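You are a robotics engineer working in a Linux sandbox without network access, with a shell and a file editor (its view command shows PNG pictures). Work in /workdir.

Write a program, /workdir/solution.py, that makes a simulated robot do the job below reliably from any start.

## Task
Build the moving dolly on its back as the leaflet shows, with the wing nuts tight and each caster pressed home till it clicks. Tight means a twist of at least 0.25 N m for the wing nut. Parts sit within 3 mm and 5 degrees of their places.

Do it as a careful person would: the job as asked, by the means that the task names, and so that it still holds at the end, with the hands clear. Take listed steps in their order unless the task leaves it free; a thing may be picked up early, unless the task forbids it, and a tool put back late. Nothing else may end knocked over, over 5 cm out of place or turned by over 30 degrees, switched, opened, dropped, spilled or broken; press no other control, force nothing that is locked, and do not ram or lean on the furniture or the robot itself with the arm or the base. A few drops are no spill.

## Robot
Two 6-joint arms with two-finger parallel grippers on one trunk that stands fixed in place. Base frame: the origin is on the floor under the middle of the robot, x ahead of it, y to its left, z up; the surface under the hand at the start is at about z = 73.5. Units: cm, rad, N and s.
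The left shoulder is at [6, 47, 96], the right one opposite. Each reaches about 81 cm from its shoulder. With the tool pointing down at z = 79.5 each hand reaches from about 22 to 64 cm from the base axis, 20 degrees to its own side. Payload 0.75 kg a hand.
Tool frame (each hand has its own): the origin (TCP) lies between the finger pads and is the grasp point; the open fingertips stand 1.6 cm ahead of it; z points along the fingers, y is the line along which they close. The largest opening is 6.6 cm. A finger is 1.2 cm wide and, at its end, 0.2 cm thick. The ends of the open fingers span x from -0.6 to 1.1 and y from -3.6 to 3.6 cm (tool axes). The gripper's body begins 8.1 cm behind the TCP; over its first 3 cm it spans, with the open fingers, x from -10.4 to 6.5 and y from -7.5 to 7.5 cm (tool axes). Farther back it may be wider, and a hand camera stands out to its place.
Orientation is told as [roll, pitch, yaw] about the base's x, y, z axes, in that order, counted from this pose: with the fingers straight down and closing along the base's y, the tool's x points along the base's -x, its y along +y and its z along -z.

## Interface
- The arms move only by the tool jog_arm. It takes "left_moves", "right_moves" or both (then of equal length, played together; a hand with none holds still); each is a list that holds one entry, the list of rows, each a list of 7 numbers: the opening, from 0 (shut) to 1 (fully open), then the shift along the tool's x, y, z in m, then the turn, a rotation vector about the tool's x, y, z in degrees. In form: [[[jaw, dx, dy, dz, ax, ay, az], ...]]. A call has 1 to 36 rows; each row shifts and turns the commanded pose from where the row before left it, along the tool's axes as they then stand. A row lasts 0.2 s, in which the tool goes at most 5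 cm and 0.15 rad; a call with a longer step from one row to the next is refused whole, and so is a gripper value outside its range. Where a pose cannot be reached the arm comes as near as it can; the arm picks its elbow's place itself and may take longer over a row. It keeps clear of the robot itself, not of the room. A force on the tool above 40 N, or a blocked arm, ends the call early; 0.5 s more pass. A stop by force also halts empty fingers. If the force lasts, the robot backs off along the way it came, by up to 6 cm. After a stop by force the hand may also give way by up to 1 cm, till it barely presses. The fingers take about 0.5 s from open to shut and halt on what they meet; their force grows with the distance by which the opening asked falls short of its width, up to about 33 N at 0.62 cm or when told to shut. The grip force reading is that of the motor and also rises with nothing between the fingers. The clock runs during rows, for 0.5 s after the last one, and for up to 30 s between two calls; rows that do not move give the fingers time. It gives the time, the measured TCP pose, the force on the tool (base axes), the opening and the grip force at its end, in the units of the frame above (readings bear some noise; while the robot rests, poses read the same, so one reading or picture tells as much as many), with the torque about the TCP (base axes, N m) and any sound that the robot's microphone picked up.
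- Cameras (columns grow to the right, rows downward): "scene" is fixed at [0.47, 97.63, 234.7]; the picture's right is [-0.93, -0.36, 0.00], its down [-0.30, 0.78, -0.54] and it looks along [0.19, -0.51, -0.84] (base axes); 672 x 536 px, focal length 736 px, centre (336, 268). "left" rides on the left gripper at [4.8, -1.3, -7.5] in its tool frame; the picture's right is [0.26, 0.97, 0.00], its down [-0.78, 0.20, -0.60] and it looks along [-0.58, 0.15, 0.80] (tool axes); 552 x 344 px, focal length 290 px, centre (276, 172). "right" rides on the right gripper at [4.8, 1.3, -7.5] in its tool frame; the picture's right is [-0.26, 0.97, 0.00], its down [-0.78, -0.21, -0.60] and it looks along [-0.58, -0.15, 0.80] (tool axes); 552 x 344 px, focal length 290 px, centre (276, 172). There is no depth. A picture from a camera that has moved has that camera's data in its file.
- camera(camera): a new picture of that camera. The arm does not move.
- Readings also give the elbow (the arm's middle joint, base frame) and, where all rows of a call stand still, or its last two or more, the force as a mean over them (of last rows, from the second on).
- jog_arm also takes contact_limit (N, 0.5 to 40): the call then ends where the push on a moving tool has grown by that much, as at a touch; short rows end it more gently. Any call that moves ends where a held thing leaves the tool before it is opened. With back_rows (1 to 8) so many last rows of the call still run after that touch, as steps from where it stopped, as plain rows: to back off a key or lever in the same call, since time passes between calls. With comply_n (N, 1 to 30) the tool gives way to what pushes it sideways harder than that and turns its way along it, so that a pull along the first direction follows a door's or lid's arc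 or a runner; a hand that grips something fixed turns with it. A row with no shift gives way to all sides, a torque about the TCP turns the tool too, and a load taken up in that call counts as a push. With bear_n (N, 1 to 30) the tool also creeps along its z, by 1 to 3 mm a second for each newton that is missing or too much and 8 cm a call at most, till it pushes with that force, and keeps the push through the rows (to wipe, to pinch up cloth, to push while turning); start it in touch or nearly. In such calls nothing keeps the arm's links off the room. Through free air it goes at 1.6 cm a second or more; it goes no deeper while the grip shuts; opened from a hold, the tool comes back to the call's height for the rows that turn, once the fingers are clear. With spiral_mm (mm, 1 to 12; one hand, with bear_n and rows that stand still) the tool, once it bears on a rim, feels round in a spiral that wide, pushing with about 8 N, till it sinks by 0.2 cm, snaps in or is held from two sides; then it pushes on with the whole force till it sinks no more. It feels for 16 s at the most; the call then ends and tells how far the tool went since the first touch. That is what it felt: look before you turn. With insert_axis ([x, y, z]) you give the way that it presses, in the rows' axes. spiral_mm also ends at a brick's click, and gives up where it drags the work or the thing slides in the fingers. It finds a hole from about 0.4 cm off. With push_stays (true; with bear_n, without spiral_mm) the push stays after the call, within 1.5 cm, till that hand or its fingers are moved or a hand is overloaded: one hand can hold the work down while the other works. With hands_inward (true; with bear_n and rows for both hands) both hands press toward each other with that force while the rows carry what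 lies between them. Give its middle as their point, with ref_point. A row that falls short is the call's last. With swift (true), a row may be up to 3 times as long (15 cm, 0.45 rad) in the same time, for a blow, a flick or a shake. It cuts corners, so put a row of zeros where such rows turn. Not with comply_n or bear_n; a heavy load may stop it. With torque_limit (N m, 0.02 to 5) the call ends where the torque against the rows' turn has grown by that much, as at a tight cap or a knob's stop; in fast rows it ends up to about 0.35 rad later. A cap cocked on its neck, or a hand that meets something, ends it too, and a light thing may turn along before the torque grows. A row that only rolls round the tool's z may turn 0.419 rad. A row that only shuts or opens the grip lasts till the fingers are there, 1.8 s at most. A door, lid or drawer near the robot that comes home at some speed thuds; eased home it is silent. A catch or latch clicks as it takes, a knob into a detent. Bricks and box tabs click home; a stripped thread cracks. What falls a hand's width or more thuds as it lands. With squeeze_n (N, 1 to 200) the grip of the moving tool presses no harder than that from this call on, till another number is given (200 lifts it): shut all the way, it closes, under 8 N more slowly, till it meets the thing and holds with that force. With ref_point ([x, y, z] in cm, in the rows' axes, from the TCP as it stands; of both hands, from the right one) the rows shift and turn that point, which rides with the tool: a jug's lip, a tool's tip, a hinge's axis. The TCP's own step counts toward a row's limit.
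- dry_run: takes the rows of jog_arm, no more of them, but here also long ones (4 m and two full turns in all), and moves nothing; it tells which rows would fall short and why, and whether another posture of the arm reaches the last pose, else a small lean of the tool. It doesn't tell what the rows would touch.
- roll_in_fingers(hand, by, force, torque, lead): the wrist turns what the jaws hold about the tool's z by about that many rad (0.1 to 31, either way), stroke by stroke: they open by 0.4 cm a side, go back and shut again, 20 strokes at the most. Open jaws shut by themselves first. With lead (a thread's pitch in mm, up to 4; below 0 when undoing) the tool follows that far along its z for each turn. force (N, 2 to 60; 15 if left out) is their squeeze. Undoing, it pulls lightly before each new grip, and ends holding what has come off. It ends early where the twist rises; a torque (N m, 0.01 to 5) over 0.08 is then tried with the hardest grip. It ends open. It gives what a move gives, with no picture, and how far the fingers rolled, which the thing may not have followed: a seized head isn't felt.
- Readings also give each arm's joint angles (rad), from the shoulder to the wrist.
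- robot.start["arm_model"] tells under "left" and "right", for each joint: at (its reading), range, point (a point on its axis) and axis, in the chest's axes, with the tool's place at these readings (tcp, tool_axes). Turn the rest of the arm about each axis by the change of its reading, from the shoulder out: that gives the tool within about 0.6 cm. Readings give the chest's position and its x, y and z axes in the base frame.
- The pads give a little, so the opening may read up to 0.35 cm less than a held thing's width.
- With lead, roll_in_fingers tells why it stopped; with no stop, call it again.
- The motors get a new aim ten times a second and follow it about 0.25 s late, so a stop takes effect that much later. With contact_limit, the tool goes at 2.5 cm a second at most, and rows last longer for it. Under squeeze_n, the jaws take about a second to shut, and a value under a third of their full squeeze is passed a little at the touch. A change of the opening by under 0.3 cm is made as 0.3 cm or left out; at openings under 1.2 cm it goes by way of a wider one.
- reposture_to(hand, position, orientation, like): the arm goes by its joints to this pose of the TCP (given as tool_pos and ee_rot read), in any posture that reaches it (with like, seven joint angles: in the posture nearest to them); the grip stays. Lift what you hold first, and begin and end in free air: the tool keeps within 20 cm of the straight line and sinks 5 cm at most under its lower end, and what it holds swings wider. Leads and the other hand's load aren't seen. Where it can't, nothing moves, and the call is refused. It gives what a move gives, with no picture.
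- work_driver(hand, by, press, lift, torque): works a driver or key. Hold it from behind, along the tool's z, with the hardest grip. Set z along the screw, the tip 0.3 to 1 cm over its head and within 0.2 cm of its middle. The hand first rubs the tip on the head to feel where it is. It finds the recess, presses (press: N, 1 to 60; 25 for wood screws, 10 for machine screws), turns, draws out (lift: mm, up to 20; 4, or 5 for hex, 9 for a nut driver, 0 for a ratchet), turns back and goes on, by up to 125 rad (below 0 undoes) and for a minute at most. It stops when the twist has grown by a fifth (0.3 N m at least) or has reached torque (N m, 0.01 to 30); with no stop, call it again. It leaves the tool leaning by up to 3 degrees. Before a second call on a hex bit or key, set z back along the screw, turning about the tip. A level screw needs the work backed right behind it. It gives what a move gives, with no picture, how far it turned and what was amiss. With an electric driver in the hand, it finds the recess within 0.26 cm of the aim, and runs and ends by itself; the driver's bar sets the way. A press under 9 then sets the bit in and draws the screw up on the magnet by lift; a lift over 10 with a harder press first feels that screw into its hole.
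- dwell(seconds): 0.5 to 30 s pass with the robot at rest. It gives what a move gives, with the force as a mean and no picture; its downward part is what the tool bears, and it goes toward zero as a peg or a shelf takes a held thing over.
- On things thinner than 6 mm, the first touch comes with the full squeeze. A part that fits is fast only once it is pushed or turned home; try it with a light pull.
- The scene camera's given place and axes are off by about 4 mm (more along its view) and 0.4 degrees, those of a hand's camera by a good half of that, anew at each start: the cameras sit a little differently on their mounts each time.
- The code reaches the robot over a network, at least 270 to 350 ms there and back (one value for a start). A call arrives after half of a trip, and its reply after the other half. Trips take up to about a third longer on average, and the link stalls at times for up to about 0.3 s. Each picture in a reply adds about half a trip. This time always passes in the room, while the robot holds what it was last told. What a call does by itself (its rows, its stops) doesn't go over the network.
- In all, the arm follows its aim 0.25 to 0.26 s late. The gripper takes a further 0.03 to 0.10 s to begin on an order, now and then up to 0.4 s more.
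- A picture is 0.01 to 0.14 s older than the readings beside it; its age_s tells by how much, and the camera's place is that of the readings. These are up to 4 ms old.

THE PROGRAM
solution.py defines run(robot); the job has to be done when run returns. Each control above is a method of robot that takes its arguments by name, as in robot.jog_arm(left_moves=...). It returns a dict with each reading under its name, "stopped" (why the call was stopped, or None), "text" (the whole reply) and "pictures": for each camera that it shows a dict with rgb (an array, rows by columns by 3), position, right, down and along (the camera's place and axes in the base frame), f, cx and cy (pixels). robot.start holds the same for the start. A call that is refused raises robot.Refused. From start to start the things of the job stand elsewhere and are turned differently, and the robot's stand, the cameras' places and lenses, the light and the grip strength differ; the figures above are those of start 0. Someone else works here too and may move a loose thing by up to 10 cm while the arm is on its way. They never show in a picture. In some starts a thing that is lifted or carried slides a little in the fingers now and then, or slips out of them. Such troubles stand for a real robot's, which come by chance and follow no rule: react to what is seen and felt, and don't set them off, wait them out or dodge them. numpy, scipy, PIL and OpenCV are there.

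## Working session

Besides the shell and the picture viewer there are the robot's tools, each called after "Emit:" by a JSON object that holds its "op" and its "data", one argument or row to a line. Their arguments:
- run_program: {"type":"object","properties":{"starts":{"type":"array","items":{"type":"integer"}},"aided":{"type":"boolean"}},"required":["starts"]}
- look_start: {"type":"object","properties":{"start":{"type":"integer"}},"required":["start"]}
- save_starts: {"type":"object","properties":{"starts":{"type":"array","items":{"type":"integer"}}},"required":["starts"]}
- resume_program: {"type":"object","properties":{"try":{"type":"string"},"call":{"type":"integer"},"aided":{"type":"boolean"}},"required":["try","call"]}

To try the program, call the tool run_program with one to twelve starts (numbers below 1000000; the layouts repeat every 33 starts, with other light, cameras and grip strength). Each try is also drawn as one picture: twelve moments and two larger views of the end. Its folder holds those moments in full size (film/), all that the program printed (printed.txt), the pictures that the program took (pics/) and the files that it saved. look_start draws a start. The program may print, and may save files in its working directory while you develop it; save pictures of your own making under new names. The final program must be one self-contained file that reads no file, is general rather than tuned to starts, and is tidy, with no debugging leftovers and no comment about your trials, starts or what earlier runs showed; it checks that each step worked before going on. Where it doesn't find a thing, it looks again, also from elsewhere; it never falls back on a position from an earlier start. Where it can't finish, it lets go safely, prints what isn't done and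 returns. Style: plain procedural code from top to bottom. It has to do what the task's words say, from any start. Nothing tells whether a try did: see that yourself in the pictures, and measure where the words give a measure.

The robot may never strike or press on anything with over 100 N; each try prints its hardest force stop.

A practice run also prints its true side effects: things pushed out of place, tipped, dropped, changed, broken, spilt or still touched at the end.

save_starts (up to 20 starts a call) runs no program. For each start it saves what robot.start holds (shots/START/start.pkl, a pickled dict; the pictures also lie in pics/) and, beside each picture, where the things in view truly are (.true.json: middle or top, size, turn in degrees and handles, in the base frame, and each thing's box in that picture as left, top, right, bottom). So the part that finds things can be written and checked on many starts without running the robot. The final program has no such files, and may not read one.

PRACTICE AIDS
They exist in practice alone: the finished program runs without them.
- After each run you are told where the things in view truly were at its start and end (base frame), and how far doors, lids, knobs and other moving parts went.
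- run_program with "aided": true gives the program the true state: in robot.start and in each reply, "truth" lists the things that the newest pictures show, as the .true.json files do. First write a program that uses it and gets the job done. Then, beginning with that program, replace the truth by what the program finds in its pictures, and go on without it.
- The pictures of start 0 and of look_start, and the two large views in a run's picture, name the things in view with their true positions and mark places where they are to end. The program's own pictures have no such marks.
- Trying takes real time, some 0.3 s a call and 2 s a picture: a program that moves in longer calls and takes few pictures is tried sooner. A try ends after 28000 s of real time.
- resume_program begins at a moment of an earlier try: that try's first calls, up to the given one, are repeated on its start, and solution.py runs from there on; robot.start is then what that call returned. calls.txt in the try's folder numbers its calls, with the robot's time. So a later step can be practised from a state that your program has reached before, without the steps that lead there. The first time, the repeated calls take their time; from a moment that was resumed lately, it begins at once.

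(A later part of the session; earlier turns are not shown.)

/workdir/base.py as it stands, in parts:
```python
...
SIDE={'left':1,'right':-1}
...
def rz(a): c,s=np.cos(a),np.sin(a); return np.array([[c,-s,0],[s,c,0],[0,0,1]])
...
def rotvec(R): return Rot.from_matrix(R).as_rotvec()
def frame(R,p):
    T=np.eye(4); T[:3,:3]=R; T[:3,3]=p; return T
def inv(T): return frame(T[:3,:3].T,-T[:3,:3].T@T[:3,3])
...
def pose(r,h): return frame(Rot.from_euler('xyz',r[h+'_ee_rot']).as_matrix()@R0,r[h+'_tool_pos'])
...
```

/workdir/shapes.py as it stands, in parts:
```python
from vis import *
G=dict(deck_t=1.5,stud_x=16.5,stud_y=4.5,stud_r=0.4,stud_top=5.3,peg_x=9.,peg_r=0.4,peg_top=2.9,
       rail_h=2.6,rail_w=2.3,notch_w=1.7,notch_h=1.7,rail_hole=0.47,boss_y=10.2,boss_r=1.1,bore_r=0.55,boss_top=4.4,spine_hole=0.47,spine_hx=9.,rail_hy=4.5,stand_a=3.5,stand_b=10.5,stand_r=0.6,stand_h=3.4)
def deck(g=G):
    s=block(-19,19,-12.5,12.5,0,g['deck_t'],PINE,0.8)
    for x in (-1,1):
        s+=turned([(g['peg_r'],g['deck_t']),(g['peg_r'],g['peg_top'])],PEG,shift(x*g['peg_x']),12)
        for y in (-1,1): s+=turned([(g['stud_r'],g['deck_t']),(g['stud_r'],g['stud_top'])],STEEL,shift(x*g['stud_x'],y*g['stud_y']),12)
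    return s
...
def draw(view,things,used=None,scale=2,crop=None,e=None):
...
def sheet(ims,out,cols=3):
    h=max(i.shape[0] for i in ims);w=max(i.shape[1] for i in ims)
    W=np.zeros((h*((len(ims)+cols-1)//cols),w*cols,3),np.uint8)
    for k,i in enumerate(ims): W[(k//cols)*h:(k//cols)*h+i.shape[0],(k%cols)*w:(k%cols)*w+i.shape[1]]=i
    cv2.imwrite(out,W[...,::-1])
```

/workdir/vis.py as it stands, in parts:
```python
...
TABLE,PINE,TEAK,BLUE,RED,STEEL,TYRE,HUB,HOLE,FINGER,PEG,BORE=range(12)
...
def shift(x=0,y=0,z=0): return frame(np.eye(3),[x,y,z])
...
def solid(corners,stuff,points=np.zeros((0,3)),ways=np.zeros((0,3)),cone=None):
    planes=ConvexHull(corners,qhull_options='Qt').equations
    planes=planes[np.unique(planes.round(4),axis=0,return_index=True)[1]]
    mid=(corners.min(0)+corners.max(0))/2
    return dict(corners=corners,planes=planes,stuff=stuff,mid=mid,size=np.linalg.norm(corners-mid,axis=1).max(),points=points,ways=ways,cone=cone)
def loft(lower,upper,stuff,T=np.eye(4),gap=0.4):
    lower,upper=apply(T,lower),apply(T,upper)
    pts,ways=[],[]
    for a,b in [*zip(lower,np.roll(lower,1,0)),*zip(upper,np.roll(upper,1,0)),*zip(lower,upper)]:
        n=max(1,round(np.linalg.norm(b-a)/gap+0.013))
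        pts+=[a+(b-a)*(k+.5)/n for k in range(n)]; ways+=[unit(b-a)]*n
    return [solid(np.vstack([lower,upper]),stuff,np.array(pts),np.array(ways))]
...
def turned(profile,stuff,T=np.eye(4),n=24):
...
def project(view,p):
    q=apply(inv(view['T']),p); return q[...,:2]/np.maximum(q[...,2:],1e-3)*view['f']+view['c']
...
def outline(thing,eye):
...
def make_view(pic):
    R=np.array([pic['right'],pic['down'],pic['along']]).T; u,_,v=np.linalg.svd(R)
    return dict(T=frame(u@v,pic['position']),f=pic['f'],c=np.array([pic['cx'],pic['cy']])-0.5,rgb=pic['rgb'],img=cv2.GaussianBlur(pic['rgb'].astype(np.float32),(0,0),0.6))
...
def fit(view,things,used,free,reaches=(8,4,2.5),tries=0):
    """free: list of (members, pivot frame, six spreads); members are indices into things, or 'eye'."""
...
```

```bash
cd /workdir && cat >> shapes.py <<'E'
G.update(f_xa=-0.2,f_xb=0.8,f_z=1.7,f_yt=0.1,f_xc=-1.0,f_xd=2.3,f_yb=1.5,f_yc=1.5)
def finger(side,g=G):
    m=np.array([1,side,1])
    tip=np.array([(g['f_xa'],0,g['f_z']),(g['f_xb'],0,g['f_z']),(g['f_xb'],g['f_yt'],g['f_z']),(g['f_xa'],g['f_yt'],g['f_z'])])
    root=np.array([(g['f_xc'],0,-4.3),(g['f_xd'],0,-4.3),(g['f_xd'],g['f_yb'],-4.3),(g['f_xc'],g['f_yc'],-4.3)])
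    s=loft(root*m,tip*m,FINGER,gap=0.15)
    s.append(solid(np.array([(x,y,z) for x,z in ((g['f_xc'],-4.3),(2.3,-4.3),(-1.5,-8),(1.0,-8)) for y in (0,1.9)])*m,FINGER))
    s.append(solid(np.array([(x,y,z) for x,z in ((2.3,-4.2),(3.1,-4.8),(3.35,-5.3),(3.25,-5.9),(2.7,-6.4),(1.0,-8),(0,-5)) for y in (0,1.85)])*m,FINGER))
    return s
def fingers(tool,width,g=G): return [dict(shape=finger(s,g),T=tool@shift(0,s*width/2)) for s in (-1,1)]
def calibrate(cases,build,names,g,reaches=(3,),rounds=3,prior=0.3):
    """cases: dict(view,things,used,free()); build(case,g) sets the shapes."""
    for it in range(rounds):
        HH=np.eye(len(names))/prior**2; bb=np.zeros(len(names)); ms=[]
        cache={}
        for c in cases:
            for t,s in zip(c['things'],build(c,g,cache,None)): t['shape']=s
            free=c['free'](c)
            e=fit(c['view'],c['things'],c['used'],free,reaches)
            if e is None: continue
            c['e']=e
            eye=c['view']['T'][:3,3]
            X0=np.vstack([outline(c['things'][k],eye)[0] for k in c['used']])[e['ids']]
            B=[]
            for n in names:
                g2=dict(g); g2[n]+=1e-4; sh=build(c,g2,cache,n)
                X=np.vstack([outline(dict(T=c['things'][k]['T'],shape=sh[k]),eye)[0] for k in c['used']])[e['ids']]
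                B.append(((X-X0)*e['pull']).sum(1)/1e-4)
            B=np.array(B).T
            A=np.hstack([(np.isin(e['who'],[m for m in mem if m!='eye']).astype(float)-('eye' in mem))[:,None]*np.c_[e['pull']@P[:3,:3],np.cross(e['X']-P[:3,3],e['pull'])@P[:3,:3]]*np.array(sg) for mem,P,sg in free])
            w=e['w']; Haa=(A.T*w)@A+np.eye(A.shape[1]); Hab=(A.T*w)@B
            K=Hab.T@np.linalg.inv(Haa)
            HH+=(B.T*w)@B-K@Hab; bb+=(B.T*w)@e['miss']-K@((A.T*w)@e['miss'])
            ms.append(e['good'].mean())
        d=np.linalg.solve(HH,bb); sd=np.sqrt(np.diag(np.linalg.inv(HH)))
        for n,x in zip(names,d): g[n]+=x
        print(it,'good',np.round(np.mean(ms),3),'step',np.round(abs(d).max(),3))
    print({n:(round(float(g[n]),3),round(float(s),3)) for n,s in zip(names,sd)})
def cached(cache,key,f):
    if key not in cache: cache[key]=f()
    return cache[key]
E
cat > c1.py <<'E'
from shapes import *
np.set_printoptions(precision=3,suppress=True,linewidth=170)
cases=[]
def add(pic,r,h):
    v=make_view(pic); tool=pose(r,h)
    c=dict(view=v,things=fingers(tool,r[h+'_width']),used=[0,1],h=h,tool=tool,free=lambda c:[(['eye'],c['view']['T'],[.25]*3+[.004]*3)],T0=v['T'].copy())
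    fit(v,c['things'],[0,1],c['free'](c),(20,8,4),300); cases.append(c)
for s in range(33):
    st=pickle.load(open(f'shots/{s}/start.pkl','rb'))
    for h in SIDE: add(st['pictures'][h],st,h)
for s in (2,22):
    log=pickle.load(open(f'runs/005_start{s}/log.pkl','rb'))
    for e in [e for e in log if e['kind']=='pic' and e['h']=='left'][-6:]: add(e['r']['pictures']['left'],e['at'],'left')
build=lambda c,g,cache,n:cached(cache,n,lambda:[finger(-1,g),finger(1,g)])
calibrate(cases,build,['f_xa','f_xc','f_xd','f_yb','f_yt'],G,(6,3),4)
D=np.array([np.r_[c['tool'][:3,:3].T@(c['view']['T'][:3,3]-c['T0'][:3,3]),np.degrees(rotvec(c['T0'][:3,:3].T@c['view']['T'][:3,:3]))] for c in cases])
print(D[:66:2].mean(0),D[:66:2].std(0));print(D[1:66:2].mean(0),D[1:66:2].std(0));print(D[66:]);print(D[4],D[44])
sheet([draw(c['view'],c['things'],scale=1.15,e=c['e']) for c in cases[66:72]],'v/m.png')
E
python3 c1.py
```

```text
0 good 0.682 step 0.105
1 good 0.723 step 0.108
2 good 0.753 step 0.056
3 good 0.772 step 0.025
{'f_xa': (-0.257, 0.004), 'f_xc': (-1.014, 0.006), 'f_xd': (2.211, 0.01), 'f_yb': (1.793, 0.031), 'f_yt': (0.004, 0.002)}
[-0.072  0.096 -0.006  0.484 -0.408 -0.362] [0.152 0.135 0.187 0.194 0.214 0.131]
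[-0.07  -0.136  0.031  0.555  0.358  0.277] [0.155 0.114 0.202 0.217 0.193 0.165]
[[-0.039  0.179 -0.193  0.27  -0.259 -0.514]
 [-0.104  0.214 -0.103  0.422 -0.2   -0.449]
 [-0.135  0.289 -0.099  0.728 -0.463 -0.502]
 [-0.068  0.057 -0.207  0.341  0.341  0.187]
 [-0.214  0.137  0.111  0.224  0.12   0.249]
 [-0.113  0.134 -0.056  0.168  0.087  0.092]
 [ 0.09   0.387 -0.152  0.585 -0.126 -0.152]
 [ 0.01   0.389 -0.114  0.745 -0.095 -0.201]
 [ 0.01   0.391 -0.118  0.568 -0.128 -0.342]
 [ 0.037  0.215 -0.096  0.38   0.591  0.54 ]
 [-0.101  0.379  0.229  0.131  0.003  0.085]
 [ 0.098  0.366  0.004  0.083  0.069  0.034]]
[-0.07   0.176 -0.188  0.269 -0.252 -0.524] [ 0.076  0.377 -0.129  0.676 -0.048 -0.113]
```

View /workdir/v/m.png

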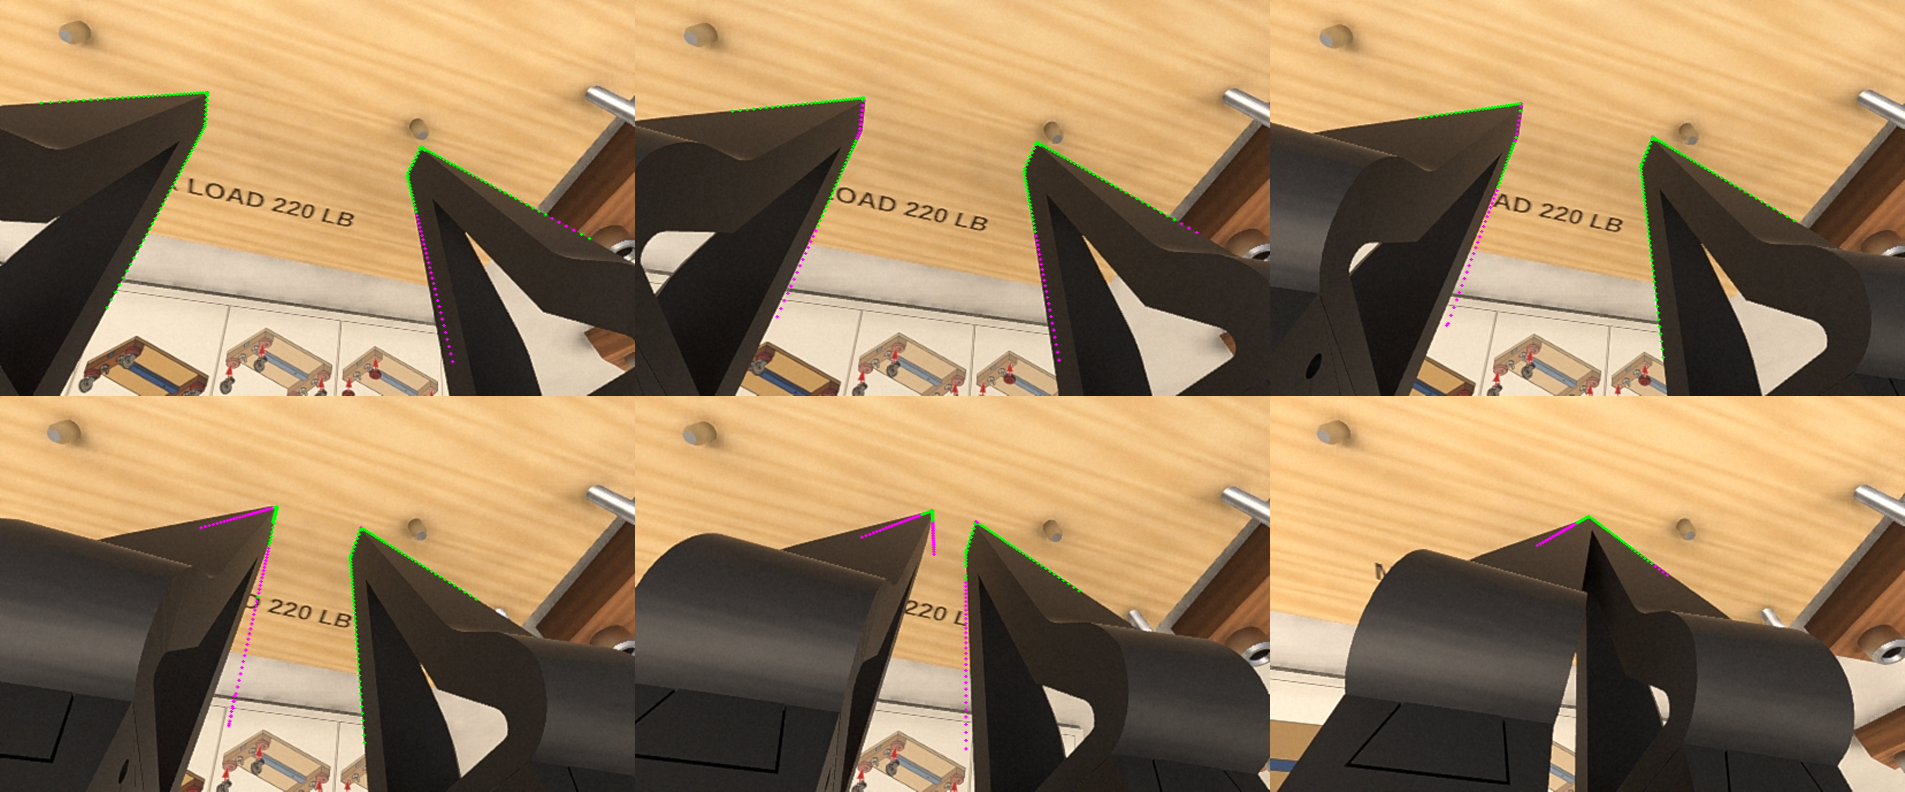

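```bash
cd /workdir && python3 - <<'E'
import re
s=open('shapes.py').read()
s=s.replace("f_yb=1.5,f_yc=1.5)","f_yb=2.2,f_yc=2.2,f_i0=0.0,f_i1=0.6,f_i2=0.6)")
s=s.replace("""[(g['f_xa'],0,g['f_z']),(g['f_xb'],0,g['f_z']),""","""[(g['f_xa'],g['f_i0'],g['f_z']),(g['f_xb'],g['f_i0'],g['f_z']),""")
s=s.replace("""[(g['f_xc'],0,-4.3),(g['f_xd'],0,-4.3),""","""[(g['f_xc'],g['f_i1'],-4.3),(g['f_xd'],g['f_i2'],-4.3),""")
s=s.replace("for y in (0,1.9)]","for y in (0.7,2.4)]").replace("for y in (0,1.85)]","for y in (0.7,2.5)]")
s=s.replace("""            free=c['free'](c)
""","""            if 'reset' in c: c['reset'](c)
            free=c['free'](c)
""")
s=s.replace("bb+=(B.T*w)@e['miss']-K@((A.T*w)@e['miss'])","bb+=(B.T*w)@e['miss']-K@((A.T*w)@e['miss']-e['moved']/np.maximum(np.concatenate([f[2] for f in free]),1e-9))")
open('shapes.py','w').write(s)
s=open('c1.py').read()
s=s.replace("T0=v['T'].copy())","T0=v['T'].copy(),reset=lambda c:c['view'].update(T=c['T0'].copy()))")
s=s.replace("calibrate(cases,build,['f_xa','f_xc','f_xd','f_yb','f_yt'],G,(6,3),4)","calibrate(cases,build,['f_xa','f_xb','f_z','f_xc','f_xd','f_yb','f_yt','f_i0','f_i1'],G,(24,10,5,3),5)")
s=s.replace("[finger(-1,g),finger(1,g)]","[finger(-1,dict(g,f_i2=g['f_i1'])),finger(1,dict(g,f_i2=g['f_i1']))]")
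open('c1.py','w').write(s)
E
python3 c1.py
```

```text
0 good 0.415 step 0.129
1 good 0.521 step 0.176
2 good 0.573 step 0.1
3 good 0.574 step 0.041
4 good 0.575 step 0.016
{'f_xa': (-0.243, 0.031), 'f_xb': (0.787, 0.03), 'f_z': (1.606, 0.023), 'f_xc': (-1.112, 0.032), 'f_xd': (1.999, 0.031), 'f_yb': (2.659, 0.037), 'f_yt': (0.151, 0.013), 'f_i0': (-0.019, 0.007), 'f_i1': (0.607, 0.01)}
[-0.012 -0.012  0.002 -0.025  0.007 -0.061] [0.162 0.155 0.126 0.081 0.039 0.111]
[-0.006 -0.02   0.036  0.017 -0.027  0.014] [0.165 0.114 0.148 0.097 0.03  0.138]
[[ 0.007  0.099 -0.17  -0.127  0.037 -0.236]
 [-0.007  0.116 -0.137 -0.11   0.023 -0.221]
 [ 0.001  0.136 -0.14  -0.043  0.033 -0.208]
 [-0.04   0.139 -0.112 -0.008 -0.    -0.222]
 [-0.099  0.138 -0.025  0.043 -0.016 -0.168]
 [-0.049  0.128 -0.029  0.07  -0.009 -0.04 ]
 [ 0.169  0.315 -0.114 -0.021  0.08   0.046]
 [ 0.113  0.317 -0.053  0.     0.071  0.039]
 [ 0.099  0.325 -0.084  0.099  0.077  0.001]
 [ 0.075  0.329 -0.043  0.159  0.067 -0.024]
 [ 0.058  0.33  -0.011  0.165  0.068 -0.032]
 [ 0.129  0.356  0.059  0.198  0.062  0.008]]
[-0.02   0.097 -0.166 -0.151  0.028 -0.252] [ 0.164  0.321 -0.092  0.029  0.067  0.056]
```

View /workdir/v/m.png

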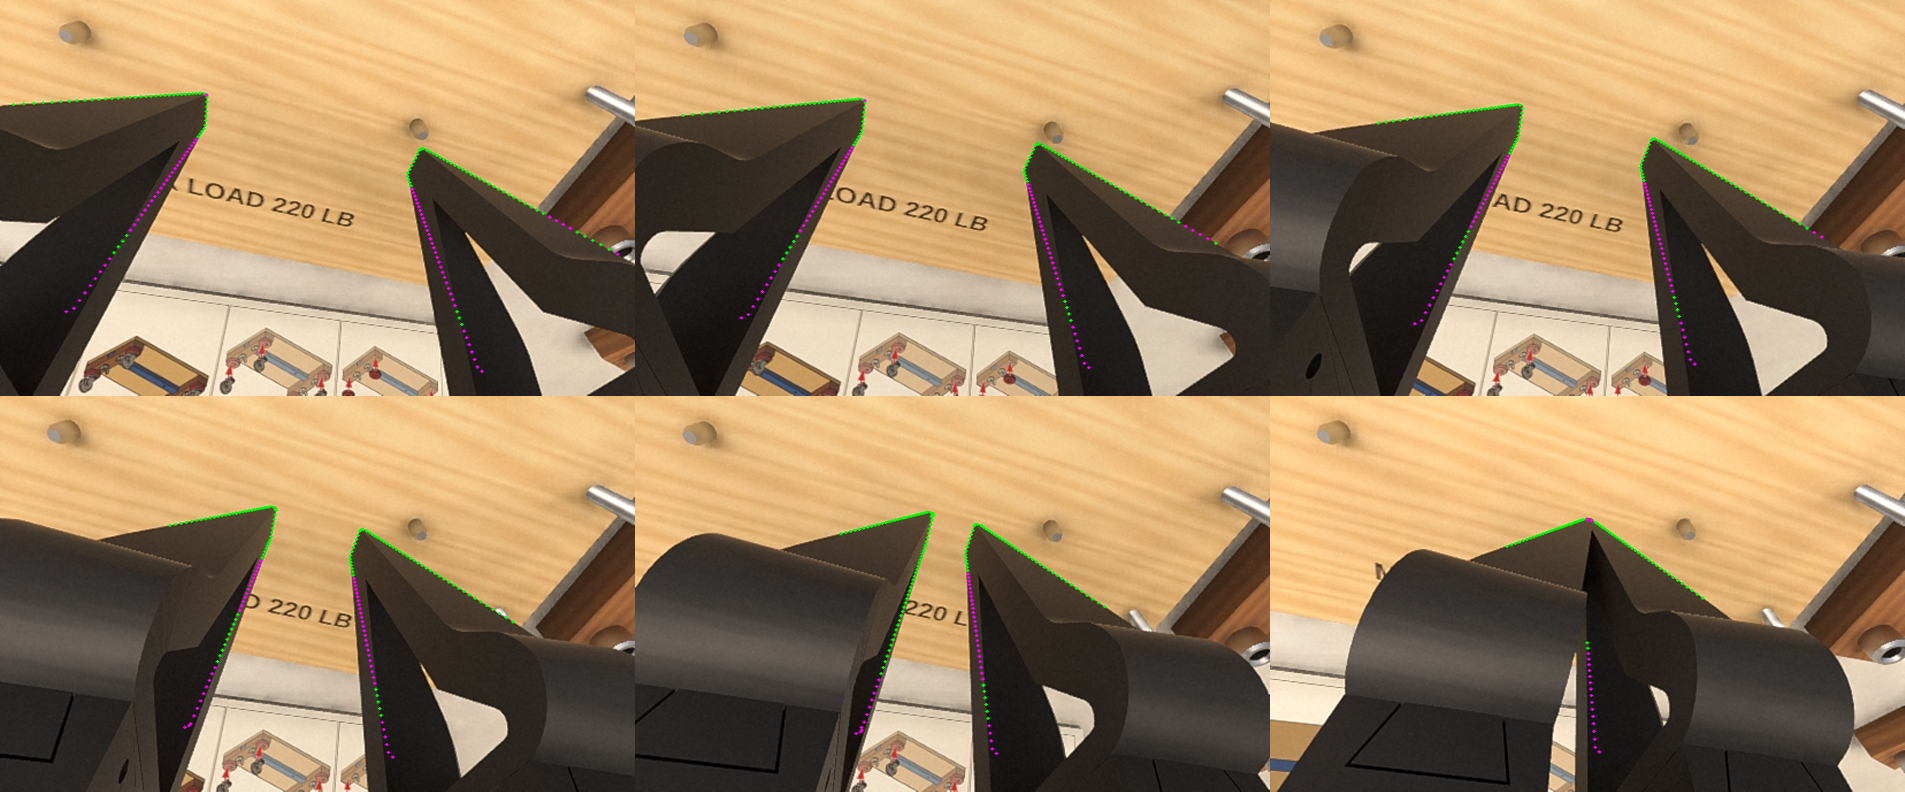

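```bash
cd /workdir && sed -i "s/^G.update(f_xa.*/G.update(f_xa=-0.243,f_xb=0.787,f_z=1.606,f_yt=0.15,f_xc=-1.95,f_xd=2.0,f_yb=2.66,f_yc=2.66,f_i0=0.0,f_i1=0.55,f_i2=0.55)/" shapes.py && python3 c1.py
```

```text
0 good 0.675 step 0.029
1 good 0.697 step 0.016
2 good 0.727 step 0.021
3 good 0.783 step 0.046
4 good 0.858 step 0.084
{'f_xa': (-0.218, 0.03), 'f_xb': (0.769, 0.03), 'f_z': (1.521, 0.025), 'f_xc': (-2.13, 0.034), 'f_xd': (1.959, 0.03), 'f_yb': (2.669, 0.036), 'f_yt': (0.18, 0.012), 'f_i0': (0.002, 0.006), 'f_i1': (0.518, 0.008)}
[-0.011 -0.04  -0.079 -0.085  0.124 -0.043] [0.18  0.148 0.187 0.071 0.049 0.106]
[ 0.006  0.004 -0.062 -0.051 -0.144 -0.024] [0.175 0.131 0.192 0.104 0.054 0.115]
[[ 0.022  0.062 -0.294 -0.175  0.158 -0.214]
 [ 0.025  0.086 -0.299 -0.171  0.117 -0.193]
 [ 0.045  0.139 -0.317 -0.076 -0.06  -0.197]
 [-0.001  0.151 -0.28   0.021 -0.144 -0.211]
 [-0.128  0.143  0.002  0.01  -0.006 -0.028]
 [-0.062  0.118 -0.038  0.04  -0.002 -0.027]
 [ 0.183  0.276 -0.224 -0.087  0.22   0.062]
 [ 0.138  0.302 -0.181 -0.051  0.098  0.058]
 [ 0.145  0.351 -0.233  0.045 -0.129 -0.021]
 [ 0.103  0.345 -0.153  0.132 -0.068  0.008]
 [ 0.046  0.325 -0.031  0.139  0.098  0.046]
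 [ 0.129  0.345  0.025  0.166  0.064  0.031]]
[-0.008  0.069 -0.283 -0.183  0.109 -0.231] [ 0.177  0.281 -0.204 -0.034  0.207  0.08 ]
```

```bash
cd /workdir && cat > c1b.py <<'E'
from shapes import *
from scipy.optimize import least_squares
np.set_printoptions(precision=3,suppress=True,linewidth=170)
obs=[]
for s,off in ((2,[0,.125,-.14]),(22,[.12,.32,-.07])):
    log=pickle.load(open(f'runs/005_start{s}/log.pkl','rb'))
    for e in [e for e in log if e['kind']=='pic' and e['h']=='left'][-6:-2]:
        v=make_view(e['r']['pictures']['left']); w=e['at']['left_width']
        v['T']=frame(np.array([[0.2547,-0.7757,-0.5774],[0.967,0.2045,0.1518],[0.0004,-0.597,0.8022]]),np.array([4.78,-1.26,-7.52])+off)
        g=v['img'].mean(2); mid=lambda y:int(275-(y-130)*0.15)
        for y in range(165,340,8):
            row=g[y]; th=(np.median(row[mid(y)-10:mid(y)+10])+35)/2
            th=75
            for sd in (-1,1):
                x=mid(y)
                while row[x]>th*0.6 and 1<x<550: x+=sd
                obs.append((s,w,sd,y,x-sd*0.8,v))
def res(p,o):
    s,w,sd,y,x,v=o
    a=project(v,np.array([[p[0],sd*(w/2+p[1]),1.6],[p[2],sd*(w/2+p[3]),-4.3]]))
    return a[0,0]+(y-a[0,1])*(a[1,0]-a[0,0])/(a[1,1]-a[0,1])-x
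r=least_squares(lambda p:[res(p,o) for o in obs],[-.25,0,-1.5,.3],loss='cauchy',f_scale=1.5); print(r.x,np.median(abs(r.fun)))
for s in (2,22):
  for w in sorted({o[1] for o in obs if o[0]==s}):
    print(s,w,[np.round([res(r.x,o) for o in obs if o[:3]==(s,w,sd)][::4],1) for sd in (-1,1)])
E
python3 c1b.py
```

```text
[-0.578  0.214 -2.311  0.567] 1.9406927491956196
2 2.6 [array([1.6, 3.1, 4.5, 6. , 7.4, 8.8]), array([ -8.8, -10.7, -11.6, -12.6, -13.5,  -0.4])]
2 4.0 [array([ 6.3,  7.6,  9. , 10.3, 11.7, 14.1]), array([-12. ,   0.6,   0.1,   0.7,   0.2,  -0.2])]
2 5.3 [array([10.5, 11.8, 13.2, 14.5, 15.9, 18.2]), array([-0.1,  0.8,  0.7,  0.5,  0.4,  0.3])]
2 6.6 [array([14.7, 16.9, 18.1, 19.4, 21.6, 13.9]), array([0.2, 0.4, 0.5, 0.7, 0.8, 1. ])]
22 2.59 [array([-0. ,  0.9, -2.1, -1.2,  2.7,  0.7]), array([ 0.9,  0.5,  0. , -1.4, -1.9, -2.3])]
22 4.0 [array([-3.6, -3.7, -2.9, -2. , -1.2, -0.3]), array([ 0.9, -0.1, -0. , -1. , -0.9, -1.9])]
22 5.29 [array([-3.1, -3.3, -2.4, -1.6, -1.7, -1.9]), array([-0.3, -1. , -0.6, -1.2, -0.9, -1.5])]
22 6.61 [array([-3.3, -3.6, -2.9, -3.2, -2.4, -2.7]), array([-0.7, -0.1, -0.4, -0.8, -1.1, -0.4])]
```

```bash
cd /workdir && python3 - <<'E'
from shapes import *
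from scipy.optimize import least_squares
v=dict(f=290.3,c=np.array([275.5,171.5]),T=frame(np.array([[0.2547,-0.7757,-0.5774],[0.967,0.2045,0.1518],[0.0004,-0.597,0.8022]]),np.array([4.78,-1.26,-7.52])+[0,.125,-.14]))
obs=[(6.6,-1,45.2),(4,-1,110.9),(2.6,-1,152.6),(0,-1,245),(6.6,1,389.8),(4,1,347.5),(2.6,1,323),(0,1,272.6)]
def res(p,o):
    w,sd,x=o
    a=project(v,np.array([[-.243,sd*(w/2),1.6],[p[0],sd*(w/2+p[1]),-4.3]]))
    return a[0,0]+(343.5-a[0,1])*(a[1,0]-a[0,0])/(a[1,1]-a[0,1])-x
r=least_squares(lambda p:[res(p,o) for o in obs],[-1.5,.3]); print(r.x,r.fun)
E
```

```text
[-1.72544172  0.42140592] [  2.1428102   12.2632994    8.37535768 -18.74958485  10.65239832
   4.33670211   0.97079543  -3.86366936]
```

```bash
cd /workdir && python3 - <<'E'
s=open('c1b.py').read()
s=s.replace("while row[x]>th*0.6 and 1<x<550: x+=sd","while max(row[x],row[x+sd*3],row[x+sd*5])>(75 if s==2 else 45) and 8<x<545: x+=sd")
s=s.replace("x-sd*0.8,v","x-sd*1.2,v")
open('c1b.py','w').write(s)
E
python3 c1b.py
```

```text
[-0.373  0.067 -2.439  0.61 ] 0.975986164325974
2 2.6 [array([-0. ,  0.6,  4.2,  4.8,  0.4, -0. ]), array([ 1.1,  0.4,  0.7, -0. ,  0.3,  0.6])]
2 4.0 [array([ 0.2, -0.1,  0.6,  0.3,  0.9,  0.6]), array([ 1.3,  0.9,  0.6,  0.2, -0.2,  0.5])]
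2 5.3 [array([  0.2,  -0. ,   0.8,   0.6,   0.4, -26.7]), array([ 0.5,  0.4,  0.2,  0. , -0.1,  0.7])]
2 6.6 [array([  0.1,   1. ,   0.8,   0.7,   0.6, -72.6]), array([0.2, 0.2, 0.2, 0.2, 0.2, 0.2])]
22 2.59 [array([ 2.3,  2.5, -0.4,  3.8,  1.9, -1. ]), array([-0.3, -0.5, -0.7, -1.9, -2.1, -2.2])]
22 4.0 [array([-1.6, -2.4, -2.2, -1.9, -1.7, -1.5]), array([-0. , -0.8, -0.6, -1.5, -1.3, -2.1])]
22 5.29 [array([-1.4, -2.1, -1.7, -1.4, -2. , -2.6]), array([-0.8, -1.5, -1.1, -1.7, -1.4, -2. ])]
22 6.61 [array([-1.9, -2.5, -2.1, -2.7, -2.3, -3. ]), array([-0.9, -0.3, -0.8, -1.2, -1.7, -1.1])]
```

```bash
cd /workdir && sed -i "s/^G.update(f_xa.*/G.update(f_xa=-0.243,f_xb=0.787,f_z=1.606,f_yt=0.15,f_xc=-2.45,f_xd=2.0,f_yb=2.66,f_yc=2.66,f_i0=0.0,f_i1=0.6,f_i2=0.6)/" shapes.py && python3 c1.py
```

```text
0 good 0.92 step 0.109
1 good 0.96 step 0.023
2 good 0.96 step 0.018
3 good 0.96 step 0.018
4 good 0.96 step 0.011
{'f_xa': (-0.2, 0.029), 'f_xb': (0.774, 0.029), 'f_z': (1.635, 0.021), 'f_xc': (-2.326, 0.031), 'f_xd': (1.972, 0.03), 'f_yb': (2.788, 0.035), 'f_yt': (0.207, 0.014), 'f_i0': (-0.002, 0.005), 'f_i1': (0.581, 0.007)}
[-0.023 -0.03   0.071 -0.02   0.06  -0.052] [0.186 0.15  0.209 0.092 0.076 0.122]
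[-0.002 -0.016  0.084  0.015 -0.028 -0.002] [0.186 0.134 0.225 0.126 0.075 0.133]
[[ 0.025  0.067 -0.183 -0.142  0.151 -0.182]
 [ 0.014  0.083 -0.162 -0.1    0.136 -0.165]
 [ 0.031  0.099 -0.169 -0.062  0.156 -0.133]
 [ 0.005  0.102 -0.174 -0.012  0.099 -0.134]
 [-0.05   0.105 -0.06  -0.001  0.053 -0.049]
 [-0.012  0.101 -0.004  0.005  0.005 -0.012]
 [ 0.19   0.316 -0.129  0.001  0.058  0.087]
 [ 0.135  0.31  -0.062  0.015  0.07   0.093]
 [ 0.127  0.316 -0.096  0.102  0.081  0.065]
 [ 0.101  0.314 -0.032  0.138  0.08   0.042]
 [ 0.099  0.311 -0.015  0.12   0.085  0.045]
 [ 0.177  0.332  0.072  0.122  0.06   0.041]]
[-0.002  0.067 -0.177 -0.167  0.134 -0.197] [ 0.188  0.314 -0.108  0.022  0.071  0.1  ]
```

View /workdir/v/m.png

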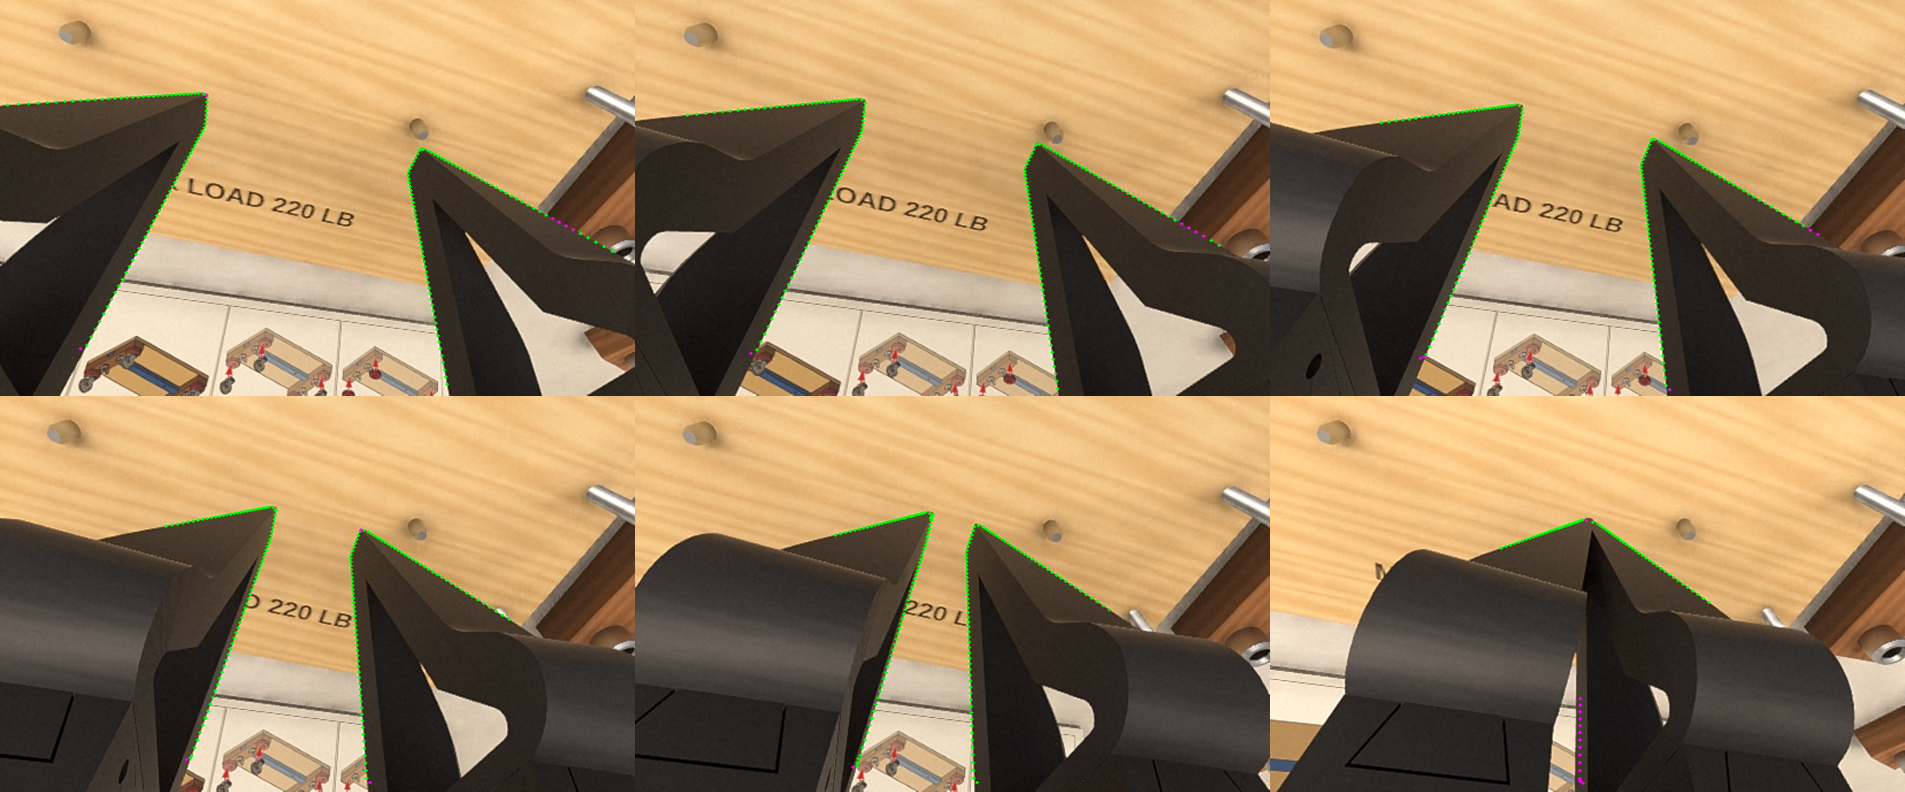

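```bash
cd /workdir && sed -i "s/^G.update(f_xa.*/G.update(f_xa=-0.19,f_xb=0.78,f_z=1.59,f_yt=0.2,f_xc=-2.31,f_xd=1.98,f_yb=2.78,f_yc=2.78,f_i0=0.0,f_i1=0.58,f_i2=0.58)/" shapes.py && python3 - <<'E'
s=open('/workdir/shapes.py').read()
s=s.replace("s+=turned([(g['peg_r'],g['deck_t']),(g['peg_r'],g['peg_top'])],PEG","s+=turned([(g['peg_r'],g['deck_t']),(g['peg_r'],g['peg_top']-0.3),(g['peg_r2'],g['peg_top'])],PEG")
s=s.replace("peg_r=0.4,","peg_r=0.4,peg_r2=0.28,")
s+='''
def load_cases(run,start):
    log=pickle.load(open(f'runs/{run}_start{start}/log.pkl','rb')); st=log[0]['r']
    tr={}
    for e in log:
        for t in e['r'].get('truth',[]): tr.setdefault((t['name'],round(t['centre'][0]/3),round(t['centre'][1]/3)),t)
    mount={}
    for h in SIDE:
        v=make_view(st['pictures'][h]); v['T']=NOMINAL[h].copy()
        fit(v,fingers(np.eye(4),6.6),[0,1],[(['eye'],v['T'],[.2]*3+[.003]*3)],(20,8,4),300); mount[h]=v['T']
    out=[]
    for e in log:
        if e['kind']=='pic' and e['h']!='scene':
            h=e['h']; v=make_view(e['r']['pictures'][h]); read=v['T']@inv(NOMINAL[h]); v['T']=read@mount[h]
            out.append(dict(view=v,h=h,read=read,at=e['at'],mount=mount[h],q=np.array(e['at'][h+'_joint angles'])[J],start=start,run=run,width=e['at'][h+'_width']))
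    return out,list(tr.values())
def _nom(s):
    R=np.array([[0.2558*s,-0.7756,-0.5771],[0.9667,0.2054*s,0.1525*s],[0,-0.597,0.8023]]); u,_,v=np.linalg.svd(R); return frame(u@v,[4.77,-1.26*s,-7.52])
NOMINAL={h:_nom(s) for h,s in SIDE.items()}
def flat(t): return frame(rz(np.radians(t['yaw'])),[*t['centre'][:2],73.5])
'''
open('/workdir/shapes.py','w').write(s)
E
cat > c2.py <<'E'
from shapes import *
np.set_printoptions(precision=2,suppress=True,linewidth=170)
MK={'dolly deck':deck,'dolly rail':rail,'dolly spine':spine,'caster stand':stand}
cases=[]
for run,s in (('005',2),('005',22)):
    cs,tr=load_cases(run,s)
    big=[t for t in tr if t['name'] in MK]
    for c in [c for c in cs if c['h']=='left'][:16]+[c for c in cs if c['h']=='right'][:16]:
        c['names']=[t['name'] for t in big]
        c['things']=[dict(shape=MK[t['name']](),T=flat(t)) for t in big]+fingers(c['read'],c['width'])
        n=len(big); c['used']=list(range(n)); c['n']=n
        c['free']=lambda c:[(['eye',c['n'],c['n']+1],c['read'],[.6]*3+[.05]*3)]+[([k],c['things'][k]['T'],[.05,.05,0,0,0,.006]) for k in range(c['n']) if c['names'][k]!='dolly deck']
        c['e']=fit(c['view'],c['things'],c['used'],c['free'](c)[:1],(40,12,6,3),1500)
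        c['T1']=[t['T'].copy() for t in c['things']]
        cases.append(c)
pickle.dump([{k:v for k,v in c.items() if k!='free'} for c in cases],open('c2.pkl','wb'))
print([round(c['e']['good'].mean(),2) for c in cases if c['e']])
sheet([draw(c['view'],c['things'],scale=1.15,e=c['e']) for c in cases[:32:3][:9]],'v/m.png')
E
time python3 c2.py
```

```text
[np.float64(0.69), np.float64(0.75), np.float64(0.61), np.float64(0.65), np.float64(0.75), np.float64(0.74), np.float64(0.66), np.float64(0.72), np.float64(0.67), np.float64(0.74), np.float64(0.68), np.float64(0.65), np.float64(0.57), np.float64(0.61), np.float64(0.85), np.float64(0.66), np.float64(0.49), np.float64(0.75), np.float64(0.52), np.float64(0.64), np.float64(0.67), np.float64(0.57), np.float64(0.47), np.float64(0.86), np.float64(0.48), np.float64(0.69), np.float64(0.73), np.float64(0.49), np.float64(0.71), np.float64(0.61), np.float64(0.65), np.float64(0.57), np.float64(0.73), np.float64(0.83), np.float64(0.66), np.float64(0.61), np.float64(0.73), np.float64(0.77), np.float64(0.65), np.float64(0.71), np.float64(0.6), np.float64(0.76), np.float64(0.69), np.float64(0.67), np.float64(0.68), np.float64(0.59), np.float64(0.87), np.float64(0.74), np.float64(0.62), np.float64(0.85), np.float64(0.8), np.float64(0.69), np.float64(0.59), np.float64(0.61), np.float64(0.61), np.float64(0.9), np.float64(0.51), np.float64(0.68), np.float64(0.79), np.float64(0.69), np.float64(0.65), np.float64(0.65), np.float64(0.63), np.float64(0.61)]
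real	0m4.979s
user	0m8.846s
sys	0m0.459s
```

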